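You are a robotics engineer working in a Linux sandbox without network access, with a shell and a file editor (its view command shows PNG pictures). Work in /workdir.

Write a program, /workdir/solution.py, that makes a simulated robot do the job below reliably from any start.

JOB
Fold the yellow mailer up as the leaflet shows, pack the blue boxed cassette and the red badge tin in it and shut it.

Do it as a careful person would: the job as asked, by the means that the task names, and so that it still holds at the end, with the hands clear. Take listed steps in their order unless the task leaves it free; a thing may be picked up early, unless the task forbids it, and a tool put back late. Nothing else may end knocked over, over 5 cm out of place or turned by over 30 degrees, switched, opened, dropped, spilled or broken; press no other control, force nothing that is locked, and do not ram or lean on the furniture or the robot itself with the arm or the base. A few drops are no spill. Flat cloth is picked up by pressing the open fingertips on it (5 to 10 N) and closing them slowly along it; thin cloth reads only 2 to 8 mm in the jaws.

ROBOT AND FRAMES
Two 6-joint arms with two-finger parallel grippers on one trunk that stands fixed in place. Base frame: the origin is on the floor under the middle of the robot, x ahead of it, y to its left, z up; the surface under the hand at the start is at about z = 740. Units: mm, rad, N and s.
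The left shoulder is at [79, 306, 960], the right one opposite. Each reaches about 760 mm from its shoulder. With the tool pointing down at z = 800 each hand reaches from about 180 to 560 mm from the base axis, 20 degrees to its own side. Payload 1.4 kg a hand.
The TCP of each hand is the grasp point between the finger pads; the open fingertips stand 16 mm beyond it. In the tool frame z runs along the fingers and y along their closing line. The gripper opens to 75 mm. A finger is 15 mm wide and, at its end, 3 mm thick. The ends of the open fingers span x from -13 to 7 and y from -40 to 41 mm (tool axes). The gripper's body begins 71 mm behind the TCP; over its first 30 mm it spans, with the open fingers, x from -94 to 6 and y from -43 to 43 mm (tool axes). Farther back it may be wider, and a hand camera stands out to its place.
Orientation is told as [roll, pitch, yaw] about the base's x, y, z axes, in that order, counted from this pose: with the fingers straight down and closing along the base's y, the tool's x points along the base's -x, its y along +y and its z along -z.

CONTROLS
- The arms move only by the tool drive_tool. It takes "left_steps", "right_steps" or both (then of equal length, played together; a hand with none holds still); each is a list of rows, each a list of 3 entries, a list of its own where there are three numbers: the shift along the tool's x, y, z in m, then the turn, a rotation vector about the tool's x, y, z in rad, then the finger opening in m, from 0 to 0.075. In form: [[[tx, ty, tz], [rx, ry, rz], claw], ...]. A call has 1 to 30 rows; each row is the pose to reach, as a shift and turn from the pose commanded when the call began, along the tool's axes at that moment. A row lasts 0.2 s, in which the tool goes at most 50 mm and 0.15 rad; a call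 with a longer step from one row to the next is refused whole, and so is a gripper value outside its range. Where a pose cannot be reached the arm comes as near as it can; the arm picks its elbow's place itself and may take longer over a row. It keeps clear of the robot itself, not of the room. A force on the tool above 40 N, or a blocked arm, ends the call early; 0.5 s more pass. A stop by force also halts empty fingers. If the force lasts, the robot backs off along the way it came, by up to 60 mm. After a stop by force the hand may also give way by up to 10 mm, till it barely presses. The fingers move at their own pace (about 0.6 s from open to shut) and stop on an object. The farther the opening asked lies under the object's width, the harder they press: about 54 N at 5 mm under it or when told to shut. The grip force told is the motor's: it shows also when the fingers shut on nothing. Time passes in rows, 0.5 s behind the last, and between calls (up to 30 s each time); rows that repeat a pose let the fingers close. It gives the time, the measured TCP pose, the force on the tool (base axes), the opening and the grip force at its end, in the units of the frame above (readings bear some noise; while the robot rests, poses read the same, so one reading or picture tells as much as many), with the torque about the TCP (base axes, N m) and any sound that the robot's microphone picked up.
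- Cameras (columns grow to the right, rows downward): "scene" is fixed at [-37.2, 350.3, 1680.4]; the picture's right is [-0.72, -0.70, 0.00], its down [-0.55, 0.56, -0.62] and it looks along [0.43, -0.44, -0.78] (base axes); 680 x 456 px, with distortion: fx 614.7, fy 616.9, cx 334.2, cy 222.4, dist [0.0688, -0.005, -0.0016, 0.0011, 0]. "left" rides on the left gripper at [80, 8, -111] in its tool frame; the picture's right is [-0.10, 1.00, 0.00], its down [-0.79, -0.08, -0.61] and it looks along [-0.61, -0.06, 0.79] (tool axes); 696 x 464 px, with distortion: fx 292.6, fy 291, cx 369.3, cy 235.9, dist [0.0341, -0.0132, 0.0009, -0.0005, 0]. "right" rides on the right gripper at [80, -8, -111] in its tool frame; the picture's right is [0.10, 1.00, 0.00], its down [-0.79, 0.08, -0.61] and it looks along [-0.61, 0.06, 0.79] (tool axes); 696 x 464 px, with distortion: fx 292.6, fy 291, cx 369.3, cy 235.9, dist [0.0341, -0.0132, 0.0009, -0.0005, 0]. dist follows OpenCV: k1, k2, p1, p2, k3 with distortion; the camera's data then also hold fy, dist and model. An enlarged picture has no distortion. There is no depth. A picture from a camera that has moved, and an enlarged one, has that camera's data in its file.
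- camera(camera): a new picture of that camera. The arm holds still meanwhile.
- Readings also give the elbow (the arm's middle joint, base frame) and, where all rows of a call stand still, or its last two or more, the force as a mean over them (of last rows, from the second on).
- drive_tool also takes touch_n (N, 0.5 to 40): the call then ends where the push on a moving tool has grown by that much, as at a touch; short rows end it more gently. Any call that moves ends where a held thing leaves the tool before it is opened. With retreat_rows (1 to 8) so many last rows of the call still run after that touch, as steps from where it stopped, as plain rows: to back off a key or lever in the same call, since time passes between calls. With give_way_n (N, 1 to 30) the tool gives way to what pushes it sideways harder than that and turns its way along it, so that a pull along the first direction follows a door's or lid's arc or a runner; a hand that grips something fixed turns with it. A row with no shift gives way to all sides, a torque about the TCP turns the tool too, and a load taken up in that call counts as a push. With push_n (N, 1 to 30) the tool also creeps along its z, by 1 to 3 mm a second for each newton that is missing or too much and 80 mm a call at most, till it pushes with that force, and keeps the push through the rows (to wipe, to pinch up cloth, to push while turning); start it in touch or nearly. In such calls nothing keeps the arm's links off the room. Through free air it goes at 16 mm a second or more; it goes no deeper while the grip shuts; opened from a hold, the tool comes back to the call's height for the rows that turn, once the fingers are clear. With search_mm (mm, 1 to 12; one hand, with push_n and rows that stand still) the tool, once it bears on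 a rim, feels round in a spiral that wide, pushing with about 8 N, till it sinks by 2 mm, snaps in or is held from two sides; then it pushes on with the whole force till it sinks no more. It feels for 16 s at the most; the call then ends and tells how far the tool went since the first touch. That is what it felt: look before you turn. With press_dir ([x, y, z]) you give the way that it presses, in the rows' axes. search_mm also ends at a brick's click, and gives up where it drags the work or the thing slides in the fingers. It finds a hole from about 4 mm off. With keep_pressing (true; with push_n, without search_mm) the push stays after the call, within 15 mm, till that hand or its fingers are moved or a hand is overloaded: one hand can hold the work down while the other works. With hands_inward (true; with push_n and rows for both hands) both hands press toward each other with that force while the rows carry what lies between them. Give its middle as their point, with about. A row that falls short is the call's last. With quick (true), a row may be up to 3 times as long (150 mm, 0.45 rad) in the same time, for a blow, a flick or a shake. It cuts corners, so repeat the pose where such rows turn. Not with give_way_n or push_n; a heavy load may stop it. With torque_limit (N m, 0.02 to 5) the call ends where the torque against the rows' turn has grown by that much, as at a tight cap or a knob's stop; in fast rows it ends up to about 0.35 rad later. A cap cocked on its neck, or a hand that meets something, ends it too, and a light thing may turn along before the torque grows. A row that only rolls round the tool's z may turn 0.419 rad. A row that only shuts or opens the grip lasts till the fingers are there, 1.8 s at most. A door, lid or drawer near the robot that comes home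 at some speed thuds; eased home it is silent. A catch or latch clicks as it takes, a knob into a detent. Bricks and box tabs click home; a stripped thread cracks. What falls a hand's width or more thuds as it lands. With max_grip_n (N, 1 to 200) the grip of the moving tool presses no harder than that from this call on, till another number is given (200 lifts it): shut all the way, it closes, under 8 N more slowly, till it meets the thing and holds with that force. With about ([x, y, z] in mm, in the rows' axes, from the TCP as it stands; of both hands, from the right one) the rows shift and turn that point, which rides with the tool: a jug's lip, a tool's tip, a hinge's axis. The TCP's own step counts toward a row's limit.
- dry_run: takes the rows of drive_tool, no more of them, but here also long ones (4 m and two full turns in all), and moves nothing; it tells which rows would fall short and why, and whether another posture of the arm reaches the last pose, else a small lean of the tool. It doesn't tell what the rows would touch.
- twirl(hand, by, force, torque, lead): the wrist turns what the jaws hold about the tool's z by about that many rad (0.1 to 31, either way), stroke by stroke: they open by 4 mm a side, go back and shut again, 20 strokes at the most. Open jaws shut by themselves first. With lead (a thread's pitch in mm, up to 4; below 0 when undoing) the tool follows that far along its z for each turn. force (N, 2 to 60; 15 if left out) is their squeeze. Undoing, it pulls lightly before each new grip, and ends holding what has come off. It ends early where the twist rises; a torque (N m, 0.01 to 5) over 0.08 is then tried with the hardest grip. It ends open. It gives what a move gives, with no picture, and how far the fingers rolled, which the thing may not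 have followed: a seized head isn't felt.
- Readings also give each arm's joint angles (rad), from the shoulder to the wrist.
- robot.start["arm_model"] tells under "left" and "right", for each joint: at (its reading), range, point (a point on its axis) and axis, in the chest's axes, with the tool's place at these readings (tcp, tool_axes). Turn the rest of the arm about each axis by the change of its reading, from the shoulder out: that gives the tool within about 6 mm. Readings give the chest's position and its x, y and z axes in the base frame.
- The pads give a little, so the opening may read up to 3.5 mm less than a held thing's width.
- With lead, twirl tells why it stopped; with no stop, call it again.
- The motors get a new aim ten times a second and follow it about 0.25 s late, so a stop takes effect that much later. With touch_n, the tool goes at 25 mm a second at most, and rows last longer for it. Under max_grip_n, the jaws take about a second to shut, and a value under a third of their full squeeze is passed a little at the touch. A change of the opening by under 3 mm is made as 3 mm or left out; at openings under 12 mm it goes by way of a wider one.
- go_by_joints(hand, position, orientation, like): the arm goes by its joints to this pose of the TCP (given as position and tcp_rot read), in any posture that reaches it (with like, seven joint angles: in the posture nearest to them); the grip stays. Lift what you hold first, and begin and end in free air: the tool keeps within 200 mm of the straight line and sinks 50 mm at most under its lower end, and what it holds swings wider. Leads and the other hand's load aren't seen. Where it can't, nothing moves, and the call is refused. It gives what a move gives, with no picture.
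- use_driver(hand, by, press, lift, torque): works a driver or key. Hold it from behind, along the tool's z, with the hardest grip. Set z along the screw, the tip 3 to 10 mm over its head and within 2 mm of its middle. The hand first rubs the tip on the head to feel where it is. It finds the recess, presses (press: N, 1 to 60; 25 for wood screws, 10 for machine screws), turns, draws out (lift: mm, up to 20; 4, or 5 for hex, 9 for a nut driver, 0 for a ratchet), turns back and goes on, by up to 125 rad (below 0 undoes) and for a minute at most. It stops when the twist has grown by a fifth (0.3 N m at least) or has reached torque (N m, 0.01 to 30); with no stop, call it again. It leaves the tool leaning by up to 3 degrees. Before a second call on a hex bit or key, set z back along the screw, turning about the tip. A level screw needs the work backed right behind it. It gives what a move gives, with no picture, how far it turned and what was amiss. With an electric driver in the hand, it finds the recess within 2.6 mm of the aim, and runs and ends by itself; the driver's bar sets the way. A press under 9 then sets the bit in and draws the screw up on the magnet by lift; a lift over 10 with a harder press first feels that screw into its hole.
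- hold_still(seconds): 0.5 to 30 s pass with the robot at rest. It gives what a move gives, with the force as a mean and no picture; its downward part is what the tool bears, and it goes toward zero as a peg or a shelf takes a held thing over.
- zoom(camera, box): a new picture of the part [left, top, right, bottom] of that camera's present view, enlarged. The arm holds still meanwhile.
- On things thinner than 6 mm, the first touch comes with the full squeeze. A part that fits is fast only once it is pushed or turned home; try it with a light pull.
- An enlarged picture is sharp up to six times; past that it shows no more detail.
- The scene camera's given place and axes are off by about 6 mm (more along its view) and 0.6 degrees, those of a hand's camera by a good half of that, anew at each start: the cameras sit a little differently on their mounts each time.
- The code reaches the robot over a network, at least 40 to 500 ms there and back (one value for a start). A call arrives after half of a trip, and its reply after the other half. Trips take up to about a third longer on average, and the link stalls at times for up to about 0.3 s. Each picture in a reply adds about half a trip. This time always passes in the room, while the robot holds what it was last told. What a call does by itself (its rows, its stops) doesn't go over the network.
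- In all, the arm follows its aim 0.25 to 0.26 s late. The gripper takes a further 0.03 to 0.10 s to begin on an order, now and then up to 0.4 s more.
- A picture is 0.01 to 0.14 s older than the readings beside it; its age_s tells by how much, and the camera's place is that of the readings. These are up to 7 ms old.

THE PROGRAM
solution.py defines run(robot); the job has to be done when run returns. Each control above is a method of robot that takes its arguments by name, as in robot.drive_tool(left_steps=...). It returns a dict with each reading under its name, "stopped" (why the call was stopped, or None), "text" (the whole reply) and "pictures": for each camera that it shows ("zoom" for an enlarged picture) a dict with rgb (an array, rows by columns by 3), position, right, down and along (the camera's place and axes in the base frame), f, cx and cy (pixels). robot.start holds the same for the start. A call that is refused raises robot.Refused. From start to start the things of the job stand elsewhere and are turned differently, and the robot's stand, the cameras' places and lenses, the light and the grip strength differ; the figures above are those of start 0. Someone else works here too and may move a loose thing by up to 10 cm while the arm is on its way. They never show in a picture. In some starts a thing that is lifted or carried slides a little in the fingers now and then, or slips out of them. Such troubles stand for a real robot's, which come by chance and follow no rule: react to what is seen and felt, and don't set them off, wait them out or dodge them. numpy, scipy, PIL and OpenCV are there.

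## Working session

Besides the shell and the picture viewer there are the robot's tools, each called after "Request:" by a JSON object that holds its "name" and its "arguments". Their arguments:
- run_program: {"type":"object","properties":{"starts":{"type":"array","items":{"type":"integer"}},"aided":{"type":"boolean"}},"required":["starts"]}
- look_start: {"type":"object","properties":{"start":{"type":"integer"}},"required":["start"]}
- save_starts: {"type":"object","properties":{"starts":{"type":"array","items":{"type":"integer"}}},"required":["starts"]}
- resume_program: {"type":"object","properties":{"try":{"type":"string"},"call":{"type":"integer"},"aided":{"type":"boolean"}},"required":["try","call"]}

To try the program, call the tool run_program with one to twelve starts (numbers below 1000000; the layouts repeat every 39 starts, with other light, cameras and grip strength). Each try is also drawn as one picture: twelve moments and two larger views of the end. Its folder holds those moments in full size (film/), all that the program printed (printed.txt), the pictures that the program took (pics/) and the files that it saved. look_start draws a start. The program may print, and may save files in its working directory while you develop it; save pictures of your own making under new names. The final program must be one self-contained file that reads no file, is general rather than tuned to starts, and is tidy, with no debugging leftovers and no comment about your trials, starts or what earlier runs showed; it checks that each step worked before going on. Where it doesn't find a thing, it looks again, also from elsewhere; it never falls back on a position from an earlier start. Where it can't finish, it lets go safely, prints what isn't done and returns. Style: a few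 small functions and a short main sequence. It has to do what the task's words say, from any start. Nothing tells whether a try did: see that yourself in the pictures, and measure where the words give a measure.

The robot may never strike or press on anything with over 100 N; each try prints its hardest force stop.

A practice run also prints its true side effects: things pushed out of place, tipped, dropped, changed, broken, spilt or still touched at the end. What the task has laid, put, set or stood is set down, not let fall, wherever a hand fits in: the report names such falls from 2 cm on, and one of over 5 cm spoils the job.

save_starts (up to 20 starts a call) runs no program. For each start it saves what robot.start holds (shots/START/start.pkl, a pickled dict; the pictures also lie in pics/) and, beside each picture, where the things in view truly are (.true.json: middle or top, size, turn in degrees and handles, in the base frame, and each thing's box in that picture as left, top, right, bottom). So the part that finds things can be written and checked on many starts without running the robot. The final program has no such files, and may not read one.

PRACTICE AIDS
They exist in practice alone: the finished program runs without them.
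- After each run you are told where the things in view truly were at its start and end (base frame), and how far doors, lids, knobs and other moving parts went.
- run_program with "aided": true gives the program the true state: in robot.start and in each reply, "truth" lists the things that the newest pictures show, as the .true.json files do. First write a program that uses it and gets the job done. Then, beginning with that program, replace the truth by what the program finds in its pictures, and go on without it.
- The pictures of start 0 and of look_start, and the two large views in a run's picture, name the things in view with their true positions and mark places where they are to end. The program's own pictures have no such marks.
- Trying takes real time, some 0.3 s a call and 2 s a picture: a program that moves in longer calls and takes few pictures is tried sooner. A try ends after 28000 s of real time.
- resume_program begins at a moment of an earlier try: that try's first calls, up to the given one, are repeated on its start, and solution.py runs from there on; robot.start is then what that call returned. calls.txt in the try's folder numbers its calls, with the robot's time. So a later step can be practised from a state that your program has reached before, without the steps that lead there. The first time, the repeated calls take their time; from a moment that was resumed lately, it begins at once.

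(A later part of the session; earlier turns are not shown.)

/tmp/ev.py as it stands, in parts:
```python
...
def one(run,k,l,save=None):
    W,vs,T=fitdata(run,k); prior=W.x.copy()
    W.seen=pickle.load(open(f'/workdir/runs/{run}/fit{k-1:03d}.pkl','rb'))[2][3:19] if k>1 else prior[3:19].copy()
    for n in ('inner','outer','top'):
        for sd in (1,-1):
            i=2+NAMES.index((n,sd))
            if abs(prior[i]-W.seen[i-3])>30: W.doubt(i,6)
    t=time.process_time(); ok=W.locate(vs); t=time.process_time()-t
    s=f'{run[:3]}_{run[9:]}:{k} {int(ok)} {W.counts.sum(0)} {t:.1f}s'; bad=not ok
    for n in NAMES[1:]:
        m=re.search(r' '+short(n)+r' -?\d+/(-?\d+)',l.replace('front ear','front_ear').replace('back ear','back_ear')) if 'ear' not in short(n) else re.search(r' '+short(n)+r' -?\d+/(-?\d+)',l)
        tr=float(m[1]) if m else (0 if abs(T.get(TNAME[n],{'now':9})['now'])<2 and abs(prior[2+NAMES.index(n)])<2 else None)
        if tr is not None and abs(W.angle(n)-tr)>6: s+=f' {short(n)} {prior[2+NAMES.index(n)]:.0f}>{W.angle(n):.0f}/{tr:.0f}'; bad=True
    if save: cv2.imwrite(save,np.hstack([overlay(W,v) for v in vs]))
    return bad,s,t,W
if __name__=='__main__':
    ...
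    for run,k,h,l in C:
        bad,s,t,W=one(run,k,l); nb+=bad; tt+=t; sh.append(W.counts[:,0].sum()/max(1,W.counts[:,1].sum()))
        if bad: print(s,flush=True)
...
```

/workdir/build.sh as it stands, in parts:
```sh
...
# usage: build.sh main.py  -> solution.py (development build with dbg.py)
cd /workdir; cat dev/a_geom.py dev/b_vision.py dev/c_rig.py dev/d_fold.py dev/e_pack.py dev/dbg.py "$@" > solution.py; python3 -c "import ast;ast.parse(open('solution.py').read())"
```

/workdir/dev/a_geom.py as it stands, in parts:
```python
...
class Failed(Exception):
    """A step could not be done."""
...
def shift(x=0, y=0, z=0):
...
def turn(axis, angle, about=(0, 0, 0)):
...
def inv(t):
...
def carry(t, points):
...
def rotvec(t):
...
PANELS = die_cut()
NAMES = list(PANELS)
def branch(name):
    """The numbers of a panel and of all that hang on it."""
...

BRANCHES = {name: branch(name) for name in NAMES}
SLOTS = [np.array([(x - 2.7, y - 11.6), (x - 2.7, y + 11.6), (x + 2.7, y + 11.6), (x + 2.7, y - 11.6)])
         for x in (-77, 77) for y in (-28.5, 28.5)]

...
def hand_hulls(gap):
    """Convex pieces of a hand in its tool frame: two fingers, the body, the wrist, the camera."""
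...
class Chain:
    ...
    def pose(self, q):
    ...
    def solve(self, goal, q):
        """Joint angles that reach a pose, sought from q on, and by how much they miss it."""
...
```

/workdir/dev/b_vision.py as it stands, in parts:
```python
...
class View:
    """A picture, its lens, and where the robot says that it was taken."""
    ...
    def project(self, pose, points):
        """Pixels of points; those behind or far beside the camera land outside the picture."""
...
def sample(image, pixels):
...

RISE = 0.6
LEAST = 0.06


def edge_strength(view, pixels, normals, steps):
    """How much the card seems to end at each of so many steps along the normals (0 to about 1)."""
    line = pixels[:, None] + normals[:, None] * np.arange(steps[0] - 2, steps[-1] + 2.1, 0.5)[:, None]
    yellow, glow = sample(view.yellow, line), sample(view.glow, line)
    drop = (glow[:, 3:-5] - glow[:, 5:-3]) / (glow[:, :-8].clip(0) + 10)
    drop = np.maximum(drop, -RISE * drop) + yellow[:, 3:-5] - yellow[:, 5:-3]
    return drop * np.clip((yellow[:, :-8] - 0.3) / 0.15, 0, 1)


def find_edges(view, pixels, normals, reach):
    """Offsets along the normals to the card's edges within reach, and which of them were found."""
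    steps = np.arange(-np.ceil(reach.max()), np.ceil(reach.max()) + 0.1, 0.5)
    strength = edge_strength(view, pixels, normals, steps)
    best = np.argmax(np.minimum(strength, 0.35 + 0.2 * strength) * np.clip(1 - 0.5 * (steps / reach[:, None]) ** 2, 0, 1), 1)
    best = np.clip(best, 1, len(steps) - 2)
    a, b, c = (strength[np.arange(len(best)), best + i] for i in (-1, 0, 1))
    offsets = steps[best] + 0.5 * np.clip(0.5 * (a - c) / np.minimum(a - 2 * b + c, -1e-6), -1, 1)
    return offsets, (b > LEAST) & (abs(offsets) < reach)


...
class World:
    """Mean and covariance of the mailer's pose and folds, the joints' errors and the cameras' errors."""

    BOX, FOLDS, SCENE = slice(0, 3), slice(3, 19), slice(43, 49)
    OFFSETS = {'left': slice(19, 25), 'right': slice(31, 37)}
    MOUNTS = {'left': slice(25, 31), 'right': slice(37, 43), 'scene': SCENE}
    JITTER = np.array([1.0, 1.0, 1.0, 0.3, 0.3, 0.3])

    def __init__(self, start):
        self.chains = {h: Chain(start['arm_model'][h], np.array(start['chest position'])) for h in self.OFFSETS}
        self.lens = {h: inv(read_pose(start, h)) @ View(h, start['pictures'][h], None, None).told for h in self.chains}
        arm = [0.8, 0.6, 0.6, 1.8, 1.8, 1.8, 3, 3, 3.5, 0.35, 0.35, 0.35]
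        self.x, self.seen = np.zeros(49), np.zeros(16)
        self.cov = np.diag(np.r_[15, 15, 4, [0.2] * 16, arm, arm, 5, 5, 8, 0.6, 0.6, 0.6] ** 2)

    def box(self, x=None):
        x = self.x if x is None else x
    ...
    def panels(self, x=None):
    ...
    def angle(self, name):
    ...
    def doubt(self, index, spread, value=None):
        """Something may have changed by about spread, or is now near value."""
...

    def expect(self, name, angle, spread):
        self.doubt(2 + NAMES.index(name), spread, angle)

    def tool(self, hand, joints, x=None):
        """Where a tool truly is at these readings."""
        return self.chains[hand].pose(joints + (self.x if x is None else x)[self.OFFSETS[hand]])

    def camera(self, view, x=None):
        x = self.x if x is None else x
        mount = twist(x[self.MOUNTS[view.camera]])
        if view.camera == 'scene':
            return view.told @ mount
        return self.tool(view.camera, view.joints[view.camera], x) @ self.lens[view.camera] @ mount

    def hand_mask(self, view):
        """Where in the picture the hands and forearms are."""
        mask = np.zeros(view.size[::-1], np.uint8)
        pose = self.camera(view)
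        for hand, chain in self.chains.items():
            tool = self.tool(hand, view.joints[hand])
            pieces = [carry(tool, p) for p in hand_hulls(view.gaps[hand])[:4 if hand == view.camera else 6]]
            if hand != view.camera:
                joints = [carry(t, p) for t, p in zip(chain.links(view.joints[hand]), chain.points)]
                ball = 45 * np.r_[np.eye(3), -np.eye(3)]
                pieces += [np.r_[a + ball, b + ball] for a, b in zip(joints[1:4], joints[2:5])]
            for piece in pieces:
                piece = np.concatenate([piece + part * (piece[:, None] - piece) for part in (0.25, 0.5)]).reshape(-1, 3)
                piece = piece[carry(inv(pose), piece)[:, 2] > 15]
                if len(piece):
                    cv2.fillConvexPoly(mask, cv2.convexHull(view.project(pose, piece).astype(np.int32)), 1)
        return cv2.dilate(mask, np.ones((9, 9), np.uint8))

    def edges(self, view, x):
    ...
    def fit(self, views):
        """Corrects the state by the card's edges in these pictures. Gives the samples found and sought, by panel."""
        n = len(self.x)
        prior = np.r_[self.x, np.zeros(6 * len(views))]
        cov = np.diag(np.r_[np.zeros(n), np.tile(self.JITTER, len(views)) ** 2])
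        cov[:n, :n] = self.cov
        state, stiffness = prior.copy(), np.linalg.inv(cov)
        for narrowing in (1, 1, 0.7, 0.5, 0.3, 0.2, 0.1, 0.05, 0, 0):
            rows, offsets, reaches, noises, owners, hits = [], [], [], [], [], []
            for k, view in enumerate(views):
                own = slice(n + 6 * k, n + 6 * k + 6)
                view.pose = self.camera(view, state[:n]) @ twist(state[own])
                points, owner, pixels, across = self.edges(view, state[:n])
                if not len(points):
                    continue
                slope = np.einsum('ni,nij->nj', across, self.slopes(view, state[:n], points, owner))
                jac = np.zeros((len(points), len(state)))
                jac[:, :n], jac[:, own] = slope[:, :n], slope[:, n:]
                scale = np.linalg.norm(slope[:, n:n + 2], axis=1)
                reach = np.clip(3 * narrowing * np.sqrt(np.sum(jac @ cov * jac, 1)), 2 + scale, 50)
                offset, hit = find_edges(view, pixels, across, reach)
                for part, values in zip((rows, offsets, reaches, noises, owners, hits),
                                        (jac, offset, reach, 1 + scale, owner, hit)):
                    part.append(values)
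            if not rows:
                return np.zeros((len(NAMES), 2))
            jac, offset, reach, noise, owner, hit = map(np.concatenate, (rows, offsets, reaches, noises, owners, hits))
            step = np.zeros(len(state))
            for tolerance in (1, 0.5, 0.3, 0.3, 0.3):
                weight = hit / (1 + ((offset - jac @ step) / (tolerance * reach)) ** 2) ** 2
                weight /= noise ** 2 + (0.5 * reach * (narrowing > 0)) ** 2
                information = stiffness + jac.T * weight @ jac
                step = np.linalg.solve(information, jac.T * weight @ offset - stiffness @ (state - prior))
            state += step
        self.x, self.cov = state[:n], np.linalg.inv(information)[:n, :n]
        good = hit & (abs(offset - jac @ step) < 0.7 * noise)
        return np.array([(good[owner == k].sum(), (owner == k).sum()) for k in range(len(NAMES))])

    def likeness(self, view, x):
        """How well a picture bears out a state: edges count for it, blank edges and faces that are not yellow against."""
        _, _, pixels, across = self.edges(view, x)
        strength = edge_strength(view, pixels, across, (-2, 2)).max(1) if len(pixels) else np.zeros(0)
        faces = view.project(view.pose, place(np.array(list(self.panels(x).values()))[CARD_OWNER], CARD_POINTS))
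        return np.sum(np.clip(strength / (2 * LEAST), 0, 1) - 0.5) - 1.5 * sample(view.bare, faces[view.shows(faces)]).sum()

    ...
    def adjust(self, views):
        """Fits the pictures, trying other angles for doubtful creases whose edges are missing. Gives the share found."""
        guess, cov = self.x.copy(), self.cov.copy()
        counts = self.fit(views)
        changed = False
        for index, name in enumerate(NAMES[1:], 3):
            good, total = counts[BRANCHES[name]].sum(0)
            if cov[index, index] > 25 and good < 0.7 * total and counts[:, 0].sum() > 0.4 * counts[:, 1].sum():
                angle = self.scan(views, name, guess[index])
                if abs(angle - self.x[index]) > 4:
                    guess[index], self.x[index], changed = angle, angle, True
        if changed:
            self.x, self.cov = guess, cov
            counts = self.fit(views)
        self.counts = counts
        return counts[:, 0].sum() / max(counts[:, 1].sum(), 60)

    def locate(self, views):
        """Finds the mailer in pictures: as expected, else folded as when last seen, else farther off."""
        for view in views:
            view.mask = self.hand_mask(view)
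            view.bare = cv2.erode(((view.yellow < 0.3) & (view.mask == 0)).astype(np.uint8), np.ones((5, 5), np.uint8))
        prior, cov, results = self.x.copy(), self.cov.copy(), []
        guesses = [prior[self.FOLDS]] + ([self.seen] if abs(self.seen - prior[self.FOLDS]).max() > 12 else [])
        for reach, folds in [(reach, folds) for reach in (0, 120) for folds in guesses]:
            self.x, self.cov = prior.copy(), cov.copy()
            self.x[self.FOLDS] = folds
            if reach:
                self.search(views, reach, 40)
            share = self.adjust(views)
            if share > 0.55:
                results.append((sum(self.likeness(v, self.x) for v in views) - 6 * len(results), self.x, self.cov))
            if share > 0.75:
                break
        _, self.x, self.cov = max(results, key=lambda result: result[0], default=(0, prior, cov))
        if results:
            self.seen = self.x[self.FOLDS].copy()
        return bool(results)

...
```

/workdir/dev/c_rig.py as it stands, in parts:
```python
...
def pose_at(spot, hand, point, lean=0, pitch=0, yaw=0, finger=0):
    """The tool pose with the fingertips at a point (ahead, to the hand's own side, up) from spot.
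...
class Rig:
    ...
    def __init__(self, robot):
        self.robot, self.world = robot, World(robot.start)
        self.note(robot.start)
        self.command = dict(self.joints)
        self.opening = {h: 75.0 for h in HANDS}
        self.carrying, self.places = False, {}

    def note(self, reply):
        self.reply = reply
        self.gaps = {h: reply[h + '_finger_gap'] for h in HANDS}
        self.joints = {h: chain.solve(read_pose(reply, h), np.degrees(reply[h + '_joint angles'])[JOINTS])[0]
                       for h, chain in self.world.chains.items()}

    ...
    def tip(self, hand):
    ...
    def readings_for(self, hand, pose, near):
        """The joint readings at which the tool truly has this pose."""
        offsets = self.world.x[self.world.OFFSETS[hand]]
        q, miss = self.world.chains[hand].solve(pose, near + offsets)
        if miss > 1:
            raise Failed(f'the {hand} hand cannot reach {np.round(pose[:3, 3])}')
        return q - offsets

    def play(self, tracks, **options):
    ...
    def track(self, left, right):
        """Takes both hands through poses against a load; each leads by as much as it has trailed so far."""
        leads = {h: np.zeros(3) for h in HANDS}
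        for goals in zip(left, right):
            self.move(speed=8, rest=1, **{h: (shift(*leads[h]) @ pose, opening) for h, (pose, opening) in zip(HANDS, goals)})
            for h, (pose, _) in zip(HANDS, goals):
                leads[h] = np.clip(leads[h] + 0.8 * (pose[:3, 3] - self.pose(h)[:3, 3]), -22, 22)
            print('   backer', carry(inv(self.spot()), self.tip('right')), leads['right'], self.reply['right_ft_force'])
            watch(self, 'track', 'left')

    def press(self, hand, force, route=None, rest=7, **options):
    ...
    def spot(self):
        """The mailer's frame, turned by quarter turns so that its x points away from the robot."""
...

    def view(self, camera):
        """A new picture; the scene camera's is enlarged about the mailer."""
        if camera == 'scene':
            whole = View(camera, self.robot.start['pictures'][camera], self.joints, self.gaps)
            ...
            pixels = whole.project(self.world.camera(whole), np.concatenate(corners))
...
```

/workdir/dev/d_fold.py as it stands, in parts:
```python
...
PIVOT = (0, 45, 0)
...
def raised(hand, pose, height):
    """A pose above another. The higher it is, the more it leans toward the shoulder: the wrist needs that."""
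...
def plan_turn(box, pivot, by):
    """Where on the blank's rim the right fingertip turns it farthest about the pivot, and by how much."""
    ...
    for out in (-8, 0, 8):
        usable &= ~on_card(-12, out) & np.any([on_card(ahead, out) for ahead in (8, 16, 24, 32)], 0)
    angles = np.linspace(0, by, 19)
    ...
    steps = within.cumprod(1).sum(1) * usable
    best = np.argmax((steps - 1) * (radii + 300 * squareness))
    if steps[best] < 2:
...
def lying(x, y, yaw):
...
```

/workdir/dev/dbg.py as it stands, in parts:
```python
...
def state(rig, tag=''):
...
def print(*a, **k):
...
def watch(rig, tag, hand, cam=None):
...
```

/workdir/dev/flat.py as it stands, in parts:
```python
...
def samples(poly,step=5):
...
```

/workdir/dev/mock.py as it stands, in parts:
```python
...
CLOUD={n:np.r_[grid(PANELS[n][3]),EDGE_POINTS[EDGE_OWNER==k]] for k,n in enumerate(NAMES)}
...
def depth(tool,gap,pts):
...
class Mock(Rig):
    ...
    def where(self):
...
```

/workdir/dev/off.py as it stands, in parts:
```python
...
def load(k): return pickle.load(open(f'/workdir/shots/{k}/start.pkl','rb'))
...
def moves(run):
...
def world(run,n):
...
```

View /tmp/m.png

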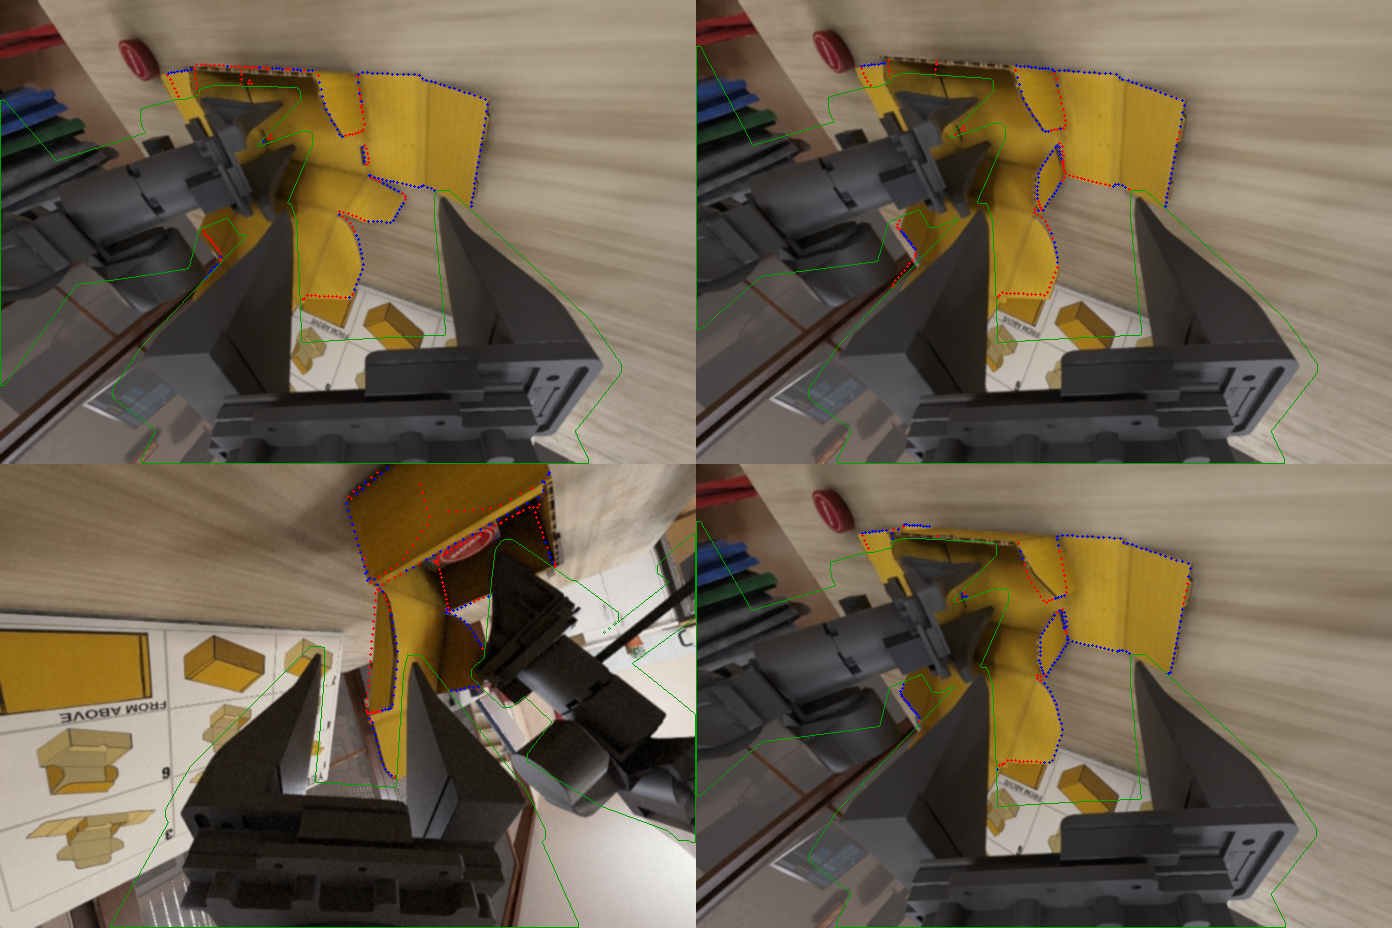

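```bash
cd /workdir; python3 - <<'E'
p='dev/b_vision.py'; s=open(p).read()
s=s.replace("""            rows, offsets, reaches, noises, owners, hits = [], [], [], [], [], []
""","""            samples = []
""")
s=s.replace("""                for part, values in zip((rows, offsets, reaches, noises, owners, hits),
                                        (jac, offset, reach, 1 + scale, owner, hit)):
                    part.append(values)
            if not rows:
                return np.zeros((len(NAMES), 2))
            jac, offset, reach, noise, owner, hit = map(np.concatenate, (rows, offsets, reaches, noises, owners, hits))
""","""                faint = sample(view.yellow, pixels + 3 * across) > 0.3
                samples.append((jac, offset, reach, 1 + scale, owner, hit, faint))
            if not samples:
                return np.zeros((len(NAMES), 2))
            jac, offset, reach, noise, owner, hit, faint = map(np.concatenate, zip(*samples))
""")
s=s.replace("""        return np.array([(good[owner == k].sum(), (owner == k).sum()) for k in range(len(NAMES))])""",
"""        return np.transpose([np.bincount(owner, w, len(NAMES)) for w in (good, np.where(faint & ~good, 0.4, 1))])""")
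s=s.replace("good < 0.7 * total and counts[:, 0].sum() > 0.4 *","good < 0.8 * total and counts[:, 0].sum() > 0.5 *")
s=s.replace("if share > 0.55:","if share > 0.6:").replace("if share > 0.75:","if share > 0.8:")
s=s.replace("""            if share > 0.6:
                results.append((sum(self.likeness(v, self.x) for v in views) - 6 * len(results), self.x, self.cov))
""","""            if share > 0.6:
                results.append((sum(self.likeness(v, self.x) for v in views) - 6 * len(results), self.x, self.cov))
            self.shares.append(round(100 * share))
""")
s=s.replace("        prior, cov, results = self.x.copy(), self.cov.copy(), []\n","        prior, cov, results = self.x.copy(), self.cov.copy(), []\n        self.shares = []\n")
s=s.replace("        self.counts = counts\n","")
open(p,'w').write(s)
p='/tmp/ev.py'; s=open(p).read()
s=s.replace("{W.counts.sum(0)}","{W.shares}").replace("sh.append(W.counts[:,0].sum()/max(1,W.counts[:,1].sum()))","sh.append(W.shares[0]/100)")
s=s.replace("""    t=time.process_time(); ok""","""    for n in NAMES[1:]:
        i=2+NAMES.index(n)
        if abs(prior[i]-W.seen[i-3])>30: W.doubt(i,6)
        if n[0]=='front ear' or n[0]=='back ear' or n in ('front','back','lid','tuck'):
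            if abs(prior[3:5]).max()>40 and prior[10]<45: W.doubt(i,4 if abs(prior[i])>3 or abs(prior[3:5]).min()<40 else 10)
    t=time.process_time(); ok""")
open(p,'w').write(s)
E
export OMP_NUM_THREADS=1 OPENBLAS_NUM_THREADS=1; (timeout 570 python3 /tmp/ev.py hard > /tmp/hard.txt 2>&1 &  timeout 570 python3 /tmp/ev.py easy > /tmp/easy.txt 2>&1; wait); cat /tmp/easy.txt /tmp/hard.txt | cut -c1-170
```

```text
049_1:9 0 [46, 38, 27, 32] 1.2s
easy 42 bad 1 time 0.31039110711904766 share [46. 84. 91. 94.]
027_0:28 1 [45, 56, 45, 82] 9.2s tuck 29>7/-3 wingL 0>0/-7
027_1:22 1 [19, 21, 38, 62] 9.4s back 83>56/10 lid -5>3/84 tuck 29>87/8 wingR -0>-0/-7 wingL 0>0/-10
027_6:23 1 [47, 60, 44, 82] 9.2s tuck 15>-7/-18
028_1:2 0 [9, 17, 9, 59] 5.8s back 83>83/14 lid -5>-5/18
028_1:5 1 [75, 74, 75, 75] 10.7s back earR -0>-0/-30 back earL -0>-1/-30
028_1:6 1 [85] 0.2s back 85>85/75 tuck 30>29/71 back earR -30>-30/-23 back earL -30>-30/-23
028_1:7 1 [89] 0.4s front earR 0>0/-14
029_0:7 1 [72, 74, 20, 69] 5.2s back 83>68/0
029_0:9 1 [87] 1.0s front earR 0>0/-24 front earL 0>-1/-24
030_1:4 1 [84] 1.0s back earR -15>-15/-27
030_1:6 1 [80, 80] 0.5s back 83>83/112 lid -23>-23/-15
030_1:7 1 [10, 9, 91] 3.1s front earR -15>-15/-0
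030_1:13 1 [87] 0.4s front earR -15>-15/-6
030_1:16 1 [76, 81] 1.7s front earR 82>82/72
030_1:17 1 [62, 65, 19, 20] 2.2s front 73>106/76
031_1:2 1 [85] 1.0s back earR -15>-15/-24
031_1:7 1 [85] 0.2s front earR 83>82/71
031_1:9 1 [75, 82] 2.1s front earL 75>75/57
031_1:10 0 [45, 44, 49, 36] 1.2s front 89>89/76 back 89>89/73 outerR 90>90/8 innerR 90>90/41
031_1:12 0 [31, 28, 22, 20] 1.2s front 89>89/75 back 89>89/74 topR 90>90/60 front earL 90>90/74 topL 90>90/18 innerL 90>90/66
034_1:2 0 [40, 35, 42, 24] 1.2s front 88>88/81 outerR 90>90/51 topR 90>90/28 innerR 90>90/71
034_1:4 1 [69, 84] 2.5s outerR 51>37/49 topR 28>90/32 innerL 90>37/49
035_1:2 1 [88] 0.4s back earR -15>-15/-26
036_1:4 0 [34, 29, 41, 20] 1.2s topR 90>90/32 innerR 90>90/71 back earL 92>92/101
037_1:2 1 [87] 0.7s front 78>81/92 front earR 83>83/98 front earL 57>65/57
037_1:4 1 [88] 0.5s front earR 103>101/85
038_1:2 0 [33, 31, 27, 15] 1.2s topR 90>90/39 innerR 90>90/65
043_1:2 0 [49, 41, 31, 26] 1.2s topR 90>90/38 innerR 90>90/62
043_1:6 1 [73, 72, 74, 33] 6.8s front 88>83/71 topR 11>12/0 innerR 79>80/94 topL 90>-3/47 innerL 90>86/44
043_1:8 1 [67, 76, 68, 77] 13.6s topR 0>6/16 innerR 94>73/61 front earL 90>99/89 back earL 90>93/86 outerL 90>89/9 topL 47>91/47 innerL 44>97/44
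045_1:1 0 [49, 24] 0.6s topR 90>90/46 innerR 90>90/27
046_1:1 1 [68, 83] 0.6s innerR 90>90/109
046_1:3 1 [86] 0.2s topR 90>90/73
048_1:10 1 [65, 21] 0.6s lid 2>2/8 wingL 99>99/86
049_1:8 1 [82] 0.2s wingL 97>95/88
051_1:4 1 [73, 73] 1.2s lid 90>88/11 tuck 90>83/55 wingL 88>88/81
053_1:4 1 [73, 73] 1.2s lid 90>88/19 tuck 90>85/55 wingL 88>88/81
hard 66 bad 37 time 2.729000905712121 share [ 8.  25.  69.5 88. ]
```

```bash
cd /workdir; cat > /tmp/t6.py <<'E'
exec(open('/workdir/dev/mock.py').read())
W=World(load(1)); W.x[:3]=(385,0,-90)
for n in NAMES[1:]: W.expect(n,{'lid':-25,'tuck':22}.get(n,100 if n[0]=='wing' else 90),1)
pts=carry(W.panels()['wing',-1],CLOUD['wing',-1]); spot=W.box()@turn(Z,90)
for ahead,h,pitch,lean in ((-24,22,28,0),(-34,22,28,0),(-34,35,28,0),(-36,42,28,0),(-34,35,33,0),(-30,35,36,0),(-34,35,28,8)):
    T=pose_at(spot,'left',(ahead,80,h),pitch=pitch,lean=lean)
    out=[]
    for dz in (0,25,50,75):
        R=raised('left',T,dz) if dz else T
        out.append(np.round(max(depth(R,32,pts))))
    print(ahead,h,pitch,lean,out,'grip',np.round(depth(T,8,pts)),'cam',carry(T,hand_hulls(0)[4]).min(0))
E
python3 /tmp/t6.py; python3 -c "
import pickle
for l in pickle.load(open('/tmp/lay.pkl','rb')).items() if isinstance(pickle.load(open('/tmp/lay.pkl','rb')),dict) else enumerate(pickle.load(open('/tmp/lay.pkl','rb'))): print(l)"; cat /tmp/t3.py /tmp/t1.py; python3 /tmp/t3.py
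```

```text
-24 22 28 0 [np.float64(-4.0), np.float64(-19.0), np.float64(-35.0), np.float64(-42.0)] grip [ -20.  -12.   -4.  -36. -143.  -75.] cam [201.6  56.  813.8]
-34 22 28 0 [np.float64(-12.0), np.float64(-24.0), np.float64(-45.0), np.float64(-52.0)] grip [ -22.  -22.  -12.  -42. -152.  -83.] cam [191.6  56.  813.8]
-34 35 28 0 [np.float64(-15.0), np.float64(-35.0), np.float64(-47.0), np.float64(-54.0)] grip [ -26.  -26.  -15.  -47. -146.  -82.] cam [191.6  56.  826.8]
-36 42 28 0 [np.float64(-18.0), np.float64(-42.0), np.float64(-51.0), np.float64(-58.0)] grip [ -30.  -30.  -18.  -54. -144.  -84.] cam [189.6  56.  833.8]
-34 35 33 0 [np.float64(-24.0), np.float64(-45.0), np.float64(-52.0), np.float64(-56.0)] grip [ -35.  -35.  -24.  -58. -146.  -87.] cam [184.7  56.  814.3]
-30 35 36 0 [np.float64(-25.0), np.float64(-45.0), np.float64(-50.0), np.float64(-53.0)] grip [ -37.  -37.  -25.  -62. -142.  -88.] cam [185.2  56.  806.7]
-34 35 28 8 [np.float64(-17.0), np.float64(-38.0), np.float64(-48.0), np.float64(-55.0)] grip [ -31.  -27.  -17.  -50. -145.  -82.] cam [191.6  63.2 823. ]
(0, (0, [363.0, -133.0, -58.0], [447.0, 196.0, 783.0], [370.0, -445.0, 749.0]))
(1, (1, [380.0, -99.0, -87.0], [346.0, 243.0, 783.0], [313.0, -359.0, 749.0]))
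(2, (2, [376.0, 76.0, -71.0], [451.0, 380.0, 783.0], [403.0, -278.0, 749.0]))
(3, (3, [367.0, 29.0, -87.0], [410.0, 371.0, 783.0], [366.0, -248.0, 749.0]))
(4, (4, [367.0, -10.0, -101.0], [406.0, 311.0, 783.0], [371.0, -336.0, 749.0]))
(5, (5, [405.0, -147.0, -15.0], [447.0, 256.0, 783.0], [368.0, -365.0, 749.0]))
(6, (6, [462.0, -41.0, -73.0], [520.0, 282.0, 783.0], [484.0, -416.0, 749.0]))
(7, (7, [464.0, 51.0, -108.0], [552.0, 429.0, 783.0], [472.0, -216.0, 749.0]))
(8, (8, [365.0, -71.0, -120.0], [392.0, 234.0, 783.0], [362.0, -399.0, 749.0]))
(9, (9, [363.0, 49.0, -86.0], [443.0, 321.0, 783.0], [386.0, -299.0, 749.0]))
(10, (10, [455.0, -43.0, -44.0], [530.0, 365.0, 783.0], [460.0, -258.0, 749.0]))
(11, (11, [430.0, 15.0, -125.0], [484.0, 333.0, 783.0], [458.0, -343.0, 749.0]))
(12, (12, [349.0, 81.0, -126.0], [390.0, 349.0, 783.0], [408.0, -276.0, 749.0]))
(13, (13, [407.0, 22.0, -157.0], [438.0, 248.0, 783.0], [407.0, -373.0, 749.0]))
(14, (14, [394.0, -43.0, -81.0], [457.0, 252.0, 783.0], [470.0, -392.0, 749.0]))
(15, (15, [406.0, -122.0, 36.0], [392.0, 268.0, 783.0], [368.0, -374.0, 749.0]))
(16, (16, [447.0, 15.0, -74.0], [453.0, 312.0, 783.0], [429.0, -327.0, 749.0]))
(17, (17, [438.0, 22.0, 37.0], [420.0, 410.0, 783.0], [420.0, -220.0, 749.0]))
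(18, (18, [389.0, -47.0, -106.0], [413.0, 271.0, 783.0], [386.0, -360.0, 749.0]))
(19, (19, [392.0, 98.0, -156.0], [422.0, 346.0, 783.0], [379.0, -292.0, 749.0]))
exec(open('/workdir/dev/mock.py').read())
W=World(load(0)); rs=np.random.RandomState(0)
for ahead,middle in ((375,-110),(375,-179),(440,-110)):
  for yaw0 in range(-180,180,25):
    s=f'{ahead} {middle} {yaw0}:'; pivot=np.array([ahead,middle,741.4]); now=lying(0,0,yaw0); now=shift(*pivot-carry(now,PIVOT))@now
    for goal in (-90,180):
        s+=' |'
        for _ in range(8):
            by=(goal-rotvec(now)[2]+180)%360-180
            if abs(by)<5: break
            try: p,r,a=plan_turn(now,pivot,by)
            except Failed: s+=' FAIL'; break
            s+=f' {a:.0f}{carry(inv(now),p)[:2].round().astype(int)}'; now=turn(Z,a,pivot)@now
        if yaw0!=-180: break
    print(s)
exec(open('/workdir/dev/mock.py').read())
import sys
L={0:((363,-133,-58),(447,196),(370,-445)),1:((380,-99,-87),(346,243),(313,-359)),7:((464,51,-108),(552,429),(472,-216)),6:((462,-41,-73),(520,282),(484,-416)),13:((407,22,-157),(438,248),(407,-373)),17:((438,22,37),(420,410),(420,-220)),12:((349,81,-126),(390,349),(408,-276))}
for k in map(int,sys.argv[1:]):
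    box,stand,tin=L[k]
    r=Mock(load(k),box,stand); print('=====',k)
    ahead = max(375, min(box[0], tin[0]) - 25); middle, last = min(-110, stand[1] - 375), min(-55, stand[1] - 405)
    try:
        stand_back(r,*HANDS); park_tin(r,tin,min(middle - 300, last - 280))
        prepare(r,ahead,stand[1]); raise_walls(r)
        turn_box(r,lying(ahead,last,-90))
        fold_sides(r)
    except Failed as e: print('FAILED',e)
    for w in list(r.found):
        if w.startswith(('bend_ear','roll_side','turn_box')): r.found[w]={a:b for a,b in r.found[w].items() if not any(t in a for t in ('ear','inner','wing','lid','front','back'))}
    r.report(4)
375 -110 -180: | 5[-103  116] 85[ 72 247] | -65[103 116] -25[-72 247]
375 -110 -155: | 65[ 72 247]
375 -110 -130: | 40[ 72 247]
375 -110 -105: | 15[ 72 247]
375 -110 -80: | -10[198  53]
375 -110 -55: | -35[198  53]
375 -110 -30: | -60[198  53]
375 -110 -5: | -61[134 -80] -24[198  53]
375 -110 20: | -86[134 -80] -24[198  53]
375 -110 45: | -8[-159  -55] FAIL
375 -110 70: | -36[-148  -56] FAIL
375 -110 95: | 68[-198   53] 24[-103  116] 83[ 72 247]
375 -110 120: | 67[-103  116] 83[ 72 247]
375 -110 145: | 42[-103  116] 83[ 72 247]
375 -110 170: | 17[-103  116] 83[ 72 247]
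375 -179 -180: | 5[-103  116] 85[ 72 247] | -65[103 116] -25[-72 247]
375 -179 -155: | 65[ 72 247]
375 -179 -130: | 40[ 72 247]
375 -179 -105: | 15[ 72 247]
375 -179 -80: | -10[198  53]
375 -179 -55: | -35[198  53]
375 -179 -30: | -60[198  53]
375 -179 -5: | -61[134 -80] -24[198  53]
375 -179 20: | -86[134 -80] -24[198  53]
375 -179 45: | -8[-159  -55] FAIL
375 -179 70: | -36[-148  -56] FAIL
375 -179 95: | 68[-198   53] 24[-103  116] 83[ 72 247]
375 -179 120: | 67[-103  116] 83[ 72 247]
375 -179 145: | 42[-103  116] 83[ 72 247]
375 -179 170: | 17[-103  116] 83[ 72 247]
440 -110 -180: | 80[ 72 232] 10[123 152] | -80[103 116] -10[-72 247]
440 -110 -155: | 65[123 152]
440 -110 -130: | 40[123 152]
440 -110 -105: | 15[123 152]
440 -110 -80: | -10[198  53]
440 -110 -55: | -35[198  53]
440 -110 -30: | -60[188  54]
440 -110 -5: | -71[134 -80] -14[198  53]
440 -110 20: | FAIL
440 -110 45: | -15[-159  -55] FAIL
440 -110 70: | -44[-148  -56] FAIL
440 -110 95: | 68[-174   55] 24[-103  116] 74[ 72 227] 9[123 152]
440 -110 120: | 67[-103  116] 74[ 72 227] 9[123 152]
440 -110 145: | 42[-103  116] 74[ 72 227] 9[123 152]
440 -110 170: | 17[-103  116] 74[ 72 227] 9[123 152]
```

```bash
cd /workdir; sed -i 's/usable = (radii > 110) \& (squareness > 0.45)/usable = (radii > 110) \& (squareness > 0.33)/; s/usable &= ~on_card(-12, out) & np.any(\[on_card(ahead, out) for ahead in (8, 16, 24, 32)\], 0)/usable \&= ~on_card(-14, out) \& np.any([on_card(ahead, out) for ahead in (8, 16, 24, 32, 40)], 0)/; s/best = np.argmax((steps - 1) \* (radii + 300 \* squareness))/best = np.argmax((steps - 1) * (radii + 300) * squareness)/; s/touching(.right., place(0, -12), by > 0)/touching('"'right'"', place(0, -14), by > 0)/' dev/d_fold.py; grep -n "squareness\|place(0" dev/d_fold.py; sed -i 's/range(-180,180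,25)/list(range(-180,-10,30))+list(range(0,100,9))+[120,150]/; s/((375,-110),(375,-179),(440,-110))/((375,-110),(440,-110))/' /tmp/t3.py; python3 /tmp/t3.py
```

```text
89:    squareness = -np.sum(ways * (EDGE_NORMALS[rim] @ box[:3, :3].T), 1)
93:    usable = (radii > 110) & (squareness > 0.33)
100:    best = np.argmax((steps - 1) * (radii + 300) * squareness)
113:    come_down(rig, 'right', touching('right', place(0, -14), by > 0), 0, 70)
375 -110 -180: | FAIL |
375 -110 -150: | 60[ 72 247]
375 -110 -120: | 30[ 72 247]
375 -110 -90: |
375 -110 -60: | -30[198  53]
375 -110 -30: | -60[198  53]
375 -110 0: | -65[134 -80] -25[198  53]
375 -110 9: | -77[134 -75] -22[198  53]
375 -110 18: | -84[134 -80] -24[198  53]
375 -110 27: | FAIL
375 -110 36: | FAIL
375 -110 45: | FAIL
375 -110 54: | -16[-159  -55] FAIL
375 -110 63: | -26[-159  -55] FAIL
375 -110 72: | -36[-148  -56] FAIL
375 -110 81: | -38[-178  -54] FAIL
375 -110 90: | -50[-169  -55] FAIL
375 -110 99: | 66[-198   53] 17[-109  114] 87[ 72 247]
375 -110 120: | 42[-198   53] 24[-109  114] 84[ 72 247]
375 -110 150: | 33[-109  114] 87[ 72 247]
440 -110 -180: | 80[ 72 232] 10[123 152] | -45[142  60] -30[109 114] -15[-72 247]
440 -110 -150: | 60[123 152]
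440 -110 -120: | 30[123 152]
440 -110 -90: |
440 -110 -60: | -30[198  53]
440 -110 -30: | -60[188  54]
440 -110 0: | -75[134 -80] -15[198  53]
440 -110 9: | -82[134 -80] -16[198  53]
440 -110 18: | -96[134 -75] -12[198  53]
440 -110 27: | FAIL
440 -110 36: | FAIL
440 -110 45: | -15[-159  -55] FAIL
440 -110 54: | -24[-159  -55] FAIL
440 -110 63: | -34[-148  -56] FAIL
440 -110 72: | -45[-148  -56] FAIL
440 -110 81: | -48[-174  -55] FAIL
440 -110 90: | -60[-159  -55] FAIL
440 -110 99: | 57[-188   54] 25[-109  114] 79[ 72 232] 10[123 152]
440 -110 120: | 42[-174   55] 24[-109  114] 75[ 72 227] 9[123 152]
440 -110 150: | 33[-109  114] 77[ 72 232] 10[123 152]
```

```bash
cd /workdir; sed -i 's/best = np.argmax((steps - 1) \* (radii + 300) \* squareness)/best = np.argmax((steps - 1).clip(0) * (radii + 300) * squareness)/' dev/d_fold.py;  python3 /tmp/t3.py | grep -E " (-180|18|27|36|45|54|63|72|81|90):"
```

```text
375 -110 -180: | 5[-109  114] 85[ 72 247] | -30[148  56] -30[109 114] -30[-72 247]
375 -110 18: | -84[134 -80] -24[198  53]
375 -110 27: | FAIL
375 -110 36: | FAIL
375 -110 45: | -8[-159  -55] FAIL
375 -110 54: | -16[-159  -55] FAIL
375 -110 63: | -26[-159  -55] FAIL
375 -110 72: | -36[-148  -56] FAIL
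375 -110 81: | -38[-178  -54] -7[-148  -56] FAIL
375 -110 90: | -50[-169  -55] FAIL
440 -110 -180: | 80[ 72 232] 10[123 152] | -45[142  60] -30[109 114] -15[-72 247]
440 -110 18: | -96[134 -75] -12[198  53]
440 -110 27: | FAIL
440 -110 36: | -7[-148  -56] FAIL
440 -110 45: | -15[-159  -55] FAIL
440 -110 54: | -24[-159  -55] FAIL
440 -110 63: | -34[-148  -56] FAIL
440 -110 72: | -45[-148  -56] FAIL
440 -110 81: | -48[-174  -55] -7[-148  -56] FAIL
440 -110 90: | -60[-159  -55] FAIL
```

```bash
cd /workdir; cat > /tmp/t3.py <<'E'
exec(open('/workdir/dev/mock.py').read())
for ahead,middle in ((375,-110),(440,-110),(375,-179)):
  for yaw0 in list(range(10,100,10)):
    s=f'{ahead} {middle} {yaw0}:'; pivot=np.array([ahead,middle,741.4]); now=lying(0,0,yaw0)
    for _ in range(8):
        by=(-90-rotvec(now)[2]+180)%360-180
        now=shift(*pivot-carry(now,(55,-10,0) if by<-105 else PIVOT))@now
        if abs(by)<5: break
        try: p,r,a=plan_turn(now,pivot,by)
        except Failed: s+=' FAIL'; break
        s+=f' {a:.0f}{carry(inv(now),p)[:2].round().astype(int)}'; now=turn(Z,a,pivot)@now
    print(s)
E
python3 /tmp/t3.py
```

```text
375 -110 10: -78[134 -80] -22[198  53]
375 -110 20: -18[  -7 -114] -66[134 -80] -25[198  53]
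375 -110 30: -27[  -7 -114] -73[134 -75] -21[198  53]
375 -110 40: -36[  -7 -114] -73[134 -75] -21[198  53]
375 -110 50: -47[  -7 -114] -73[134 -75] -21[198  53]
375 -110 60: -58[  -7 -114] -66[134 -80] -25[198  53]
375 -110 70: -71[  -7 -114] -64[134 -80] -25[198  53]
375 -110 80: -76[  -7 -114] -73[134 -75] -21[198  53]
375 -110 90: -90[  -7 -114] -65[134 -80] -25[198  53]
440 -110 10: -83[134 -80] -17[198  53]
440 -110 20: -37[  -7 -114] -61[134 -75] -12[198  53]
440 -110 30: -47[  -7 -114] -61[134 -75] -12[198  53]
440 -110 40: -51[  -7 -114] -66[134 -75] -13[198  53]
440 -110 50: -62[  -7 -114] -65[134 -75] -13[198  53]
440 -110 60: -75[  -7 -114] -62[134 -75] -12[198  53]
440 -110 70: -80[  -7 -114] -67[134 -75] -13[198  53]
440 -110 80: -94[  -7 -114] -63[134 -75] -13[198  53]
440 -110 90: -100[  -7 -114] -67[134 -75] -13[198  53]
375 -179 10: -78[134 -80] -22[198  53]
375 -179 20: -18[  -7 -114] -66[134 -80] -25[198  53]
375 -179 30: -27[  -7 -114] -73[134 -75] -21[198  53]
375 -179 40: -36[  -7 -114] -73[134 -75] -21[198  53]
375 -179 50: -47[  -7 -114] -73[134 -75] -21[198  53]
375 -179 60: -58[  -7 -114] -66[134 -80] -25[198  53]
375 -179 70: -71[  -7 -114] -64[134 -80] -25[198  53]
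375 -179 80: -76[  -7 -114] -73[134 -75] -21[198  53]
375 -179 90: -90[  -7 -114] -65[134 -80] -25[198  53]
```

```bash
cd /workdir; python3 - <<'E'
exec(open('dev/off.py').read())
for m in moves('047_start1'):
    if m['n']==348: print({k:v for k,v in m['raw'].items() if k in('heard','stopped')}, list(m['raw'])); print(m['raw']['text'][-300:])
E
python3 - <<'E'
p='/workdir/dev/b_vision.py'; s=open(p).read()
# masks are made with the view
s=s.replace("""        for view in views:
            view.mask = self.hand_mask(view)
            view.bare = cv2.erode(((view.yellow < 0.3) & (view.mask == 0)).astype(np.uint8), np.ones((5, 5), np.uint8))
        prior, cov, results""","""        self.drift()
        prior, cov, results""")
s=s.replace('''    def hand_mask(self, view):
        """Where in the picture the hands and forearms are."""
''','''    def masked(self, view):
        """Marks where in a picture the hands and forearms are, and where there is neither they nor card."""
''')
s=s.replace("""        return cv2.dilate(mask, np.ones((9, 9), np.uint8))
""","""        view.mask = cv2.dilate(mask, np.ones((9, 9), np.uint8))
        view.bare = cv2.erode(((view.yellow < 0.3) & (view.mask == 0)).astype(np.uint8), np.ones((5, 5), np.uint8))
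        return view

    def covered(self, view, x):
        \"\"\"Where in a picture card should be, and is.\"\"\"
        cover = np.zeros(view.size[::-1], np.uint8)
        for name, t in self.panels(x).items():
            cv2.fillPoly(cover, [view.project(view.pose, carry(t, OUTLINES[name])).astype(np.int32)], 1)
        return cover * (view.yellow > 0.3)
""")
s=s.replace("faint = sample(view.yellow, pixels + 3 * across) > 0.3","faint = sample(self.covered(view, state[:n]), pixels + 3 * across) > 0")
s=s.replace("""        self.x, self.seen = np.zeros(49), np.zeros(16)
""","""        self.x, self.seen, self.unsure, self.locked = np.zeros(49), np.zeros(16), set(), set()
""")
s=s.replace('''    def expect(self, name, angle, spread):
        self.doubt(2 + NAMES.index(name), spread, angle)
''','''    def expect(self, name, angle, spread):
        \"\"\"A crease should now stand near an angle. With a wide spread, it is sought if it is not seen there.\"\"\"
        if name not in self.locked:
            self.doubt(2 + NAMES.index(name), spread, angle)
            self.unsure |= {name} if spread >= 6 else set()

    def lock(self, *names):
        \"\"\"These creases are now held square.\"\"\"
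        for name in names:
            index = 2 + NAMES.index(name)
            self.cov[index], self.cov[:, index] = 0, 0
            self.doubt(index, 1.2, 90)
            self.seen[index - 3] = 90
        self.locked |= set(names)
        self.unsure -= self.locked

    def drift(self):
        \"\"\"Between two looks, bent creases creep and the arms' errors change.\"\"\"
        for index, name in enumerate(NAMES[1:], 3):
            self.doubt(index, 0 if name in self.locked else 2 if abs(self.x[index]) > 4 else 0.3)
        for offsets in self.OFFSETS.values():
            self.doubt(np.r_[offsets], self.WANDER)
''')
s=s.replace("    JITTER = np.array([1.0, 1.0, 1.0, 0.3, 0.3, 0.3])\n","    JITTER = np.array([1.0, 1.0, 1.0, 0.3, 0.3, 0.3])\n    WANDER = np.array([0.06, 0.05, 0.05, 0.12, 0.12, 0.12])\n")
s=s.replace("if cov[index, index] > 25 and good","if name in self.unsure and good")
s=s.replace("            self.seen = self.x[self.FOLDS].copy()\n","            self.seen, self.unsure = self.x[self.FOLDS].copy(), set()\n")
s=s.replace("RISE = 0.6\nLEAST = 0.06\n\n\n","")
s=s.replace("-RISE * drop","-0.6 * drop").replace("(b > LEAST)","(b > 0.06)").replace("strength / (2 * LEAST)","strength / 0.12")
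open(p,'w').write(s)

p='/workdir/dev/a_geom.py'; s=open(p).read()
s=s.replace("BRANCHES = {name: branch(name) for name in NAMES}\n","BRANCHES = {name: branch(name) for name in NAMES}\nOUTLINES = {name: np.pad(panel[3], ((0, 0), (0, 1))) for name, panel in PANELS.items()}\n")
open(p,'w').write(s)

p='/workdir/dev/c_rig.py'; s=open(p).read()
s=s.replace("""        self.robot, self.world = robot, World(robot.start)
        self.note(robot.start)""","""        self.robot, self.world, self.clicks = robot, World(robot.start), 0
        self.note(robot.start)""")
s=s.replace("self.carrying, self.places = False, {}","self.carrying, self.places = None, {}")
s=s.replace("""        self.reply = reply
""","""        self.reply = reply
        self.clicks += reply['text'].partition('heard:')[2].split('\\n')[0].count('click')
""")
s=s.replace('''        q, miss = self.world.chains[hand].solve(pose, near + offsets)
        if miss > 1:
            raise Failed(f'the {hand} hand cannot reach {np.round(pose[:3, 3])}')
        return q - offsets
''','''        for first in (near, self.command[hand]):
            q, miss = self.world.chains[hand].solve(pose, first + offsets)
            if miss < 1:
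                return q - offsets
        raise Failed(f'the {hand} hand cannot reach {np.round(pose[:3, 3])}')
''')
a=s.index("    def view(self, camera):")
s=s[:a]+'''    def view(self, camera, reply=None):
        picture = (reply or self.robot.camera(camera=camera))['pictures'][camera]
        return self.world.masked(View(camera, picture, self.joints, self.gaps))

    def look(self, *cameras):
        return self.world.locate([self.view(c) for c in cameras])
'''
s=s.replace("""            print('   backer', carry(inv(self.spot()), self.tip('right')), leads['right'], self.reply['right_ft_force'])
            watch(self, 'track', 'left')
""","")
open(p,'w').write(s)
E
```

```text
{'stopped': None, 'heard': 'click, click'} ['stopped', 'text', 't', 'left_position', 'left_tcp_rot', 'left_ft_force', 'left_mean force', 'left_still pressing with', 'left_ft_torque', 'left_finger_gap', 'left_grasp_force', 'left_joint angles', 'left_elbow', 'right_position', 'right_tcp_rot', 'right_ft_force', 'right_mean force', 'right_ft_torque', 'right_finger_gap', 'right_grasp_force', 'right_joint angles', 'right_elbow', "right joints allow a turn about the tool's z of", 'chest position', 'chest axes', 'heard']
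ght_joint angles: [0.178, 0.106, 0.0, 2.306, 0.274, 1.648, 0.127]
right_elbow: [106.9, -291.1, 1222.2]
right joints allow a turn about the tool's z of: [1.92, -0.175]
chest position: [-0.1, -0.1, 960.1]
chest axes: [[1.0, 0.0, 0.0003], [0.0, 1.0, -0.0001], [-0.0003, 0.0001, 1.0]]
heard: click, click
```

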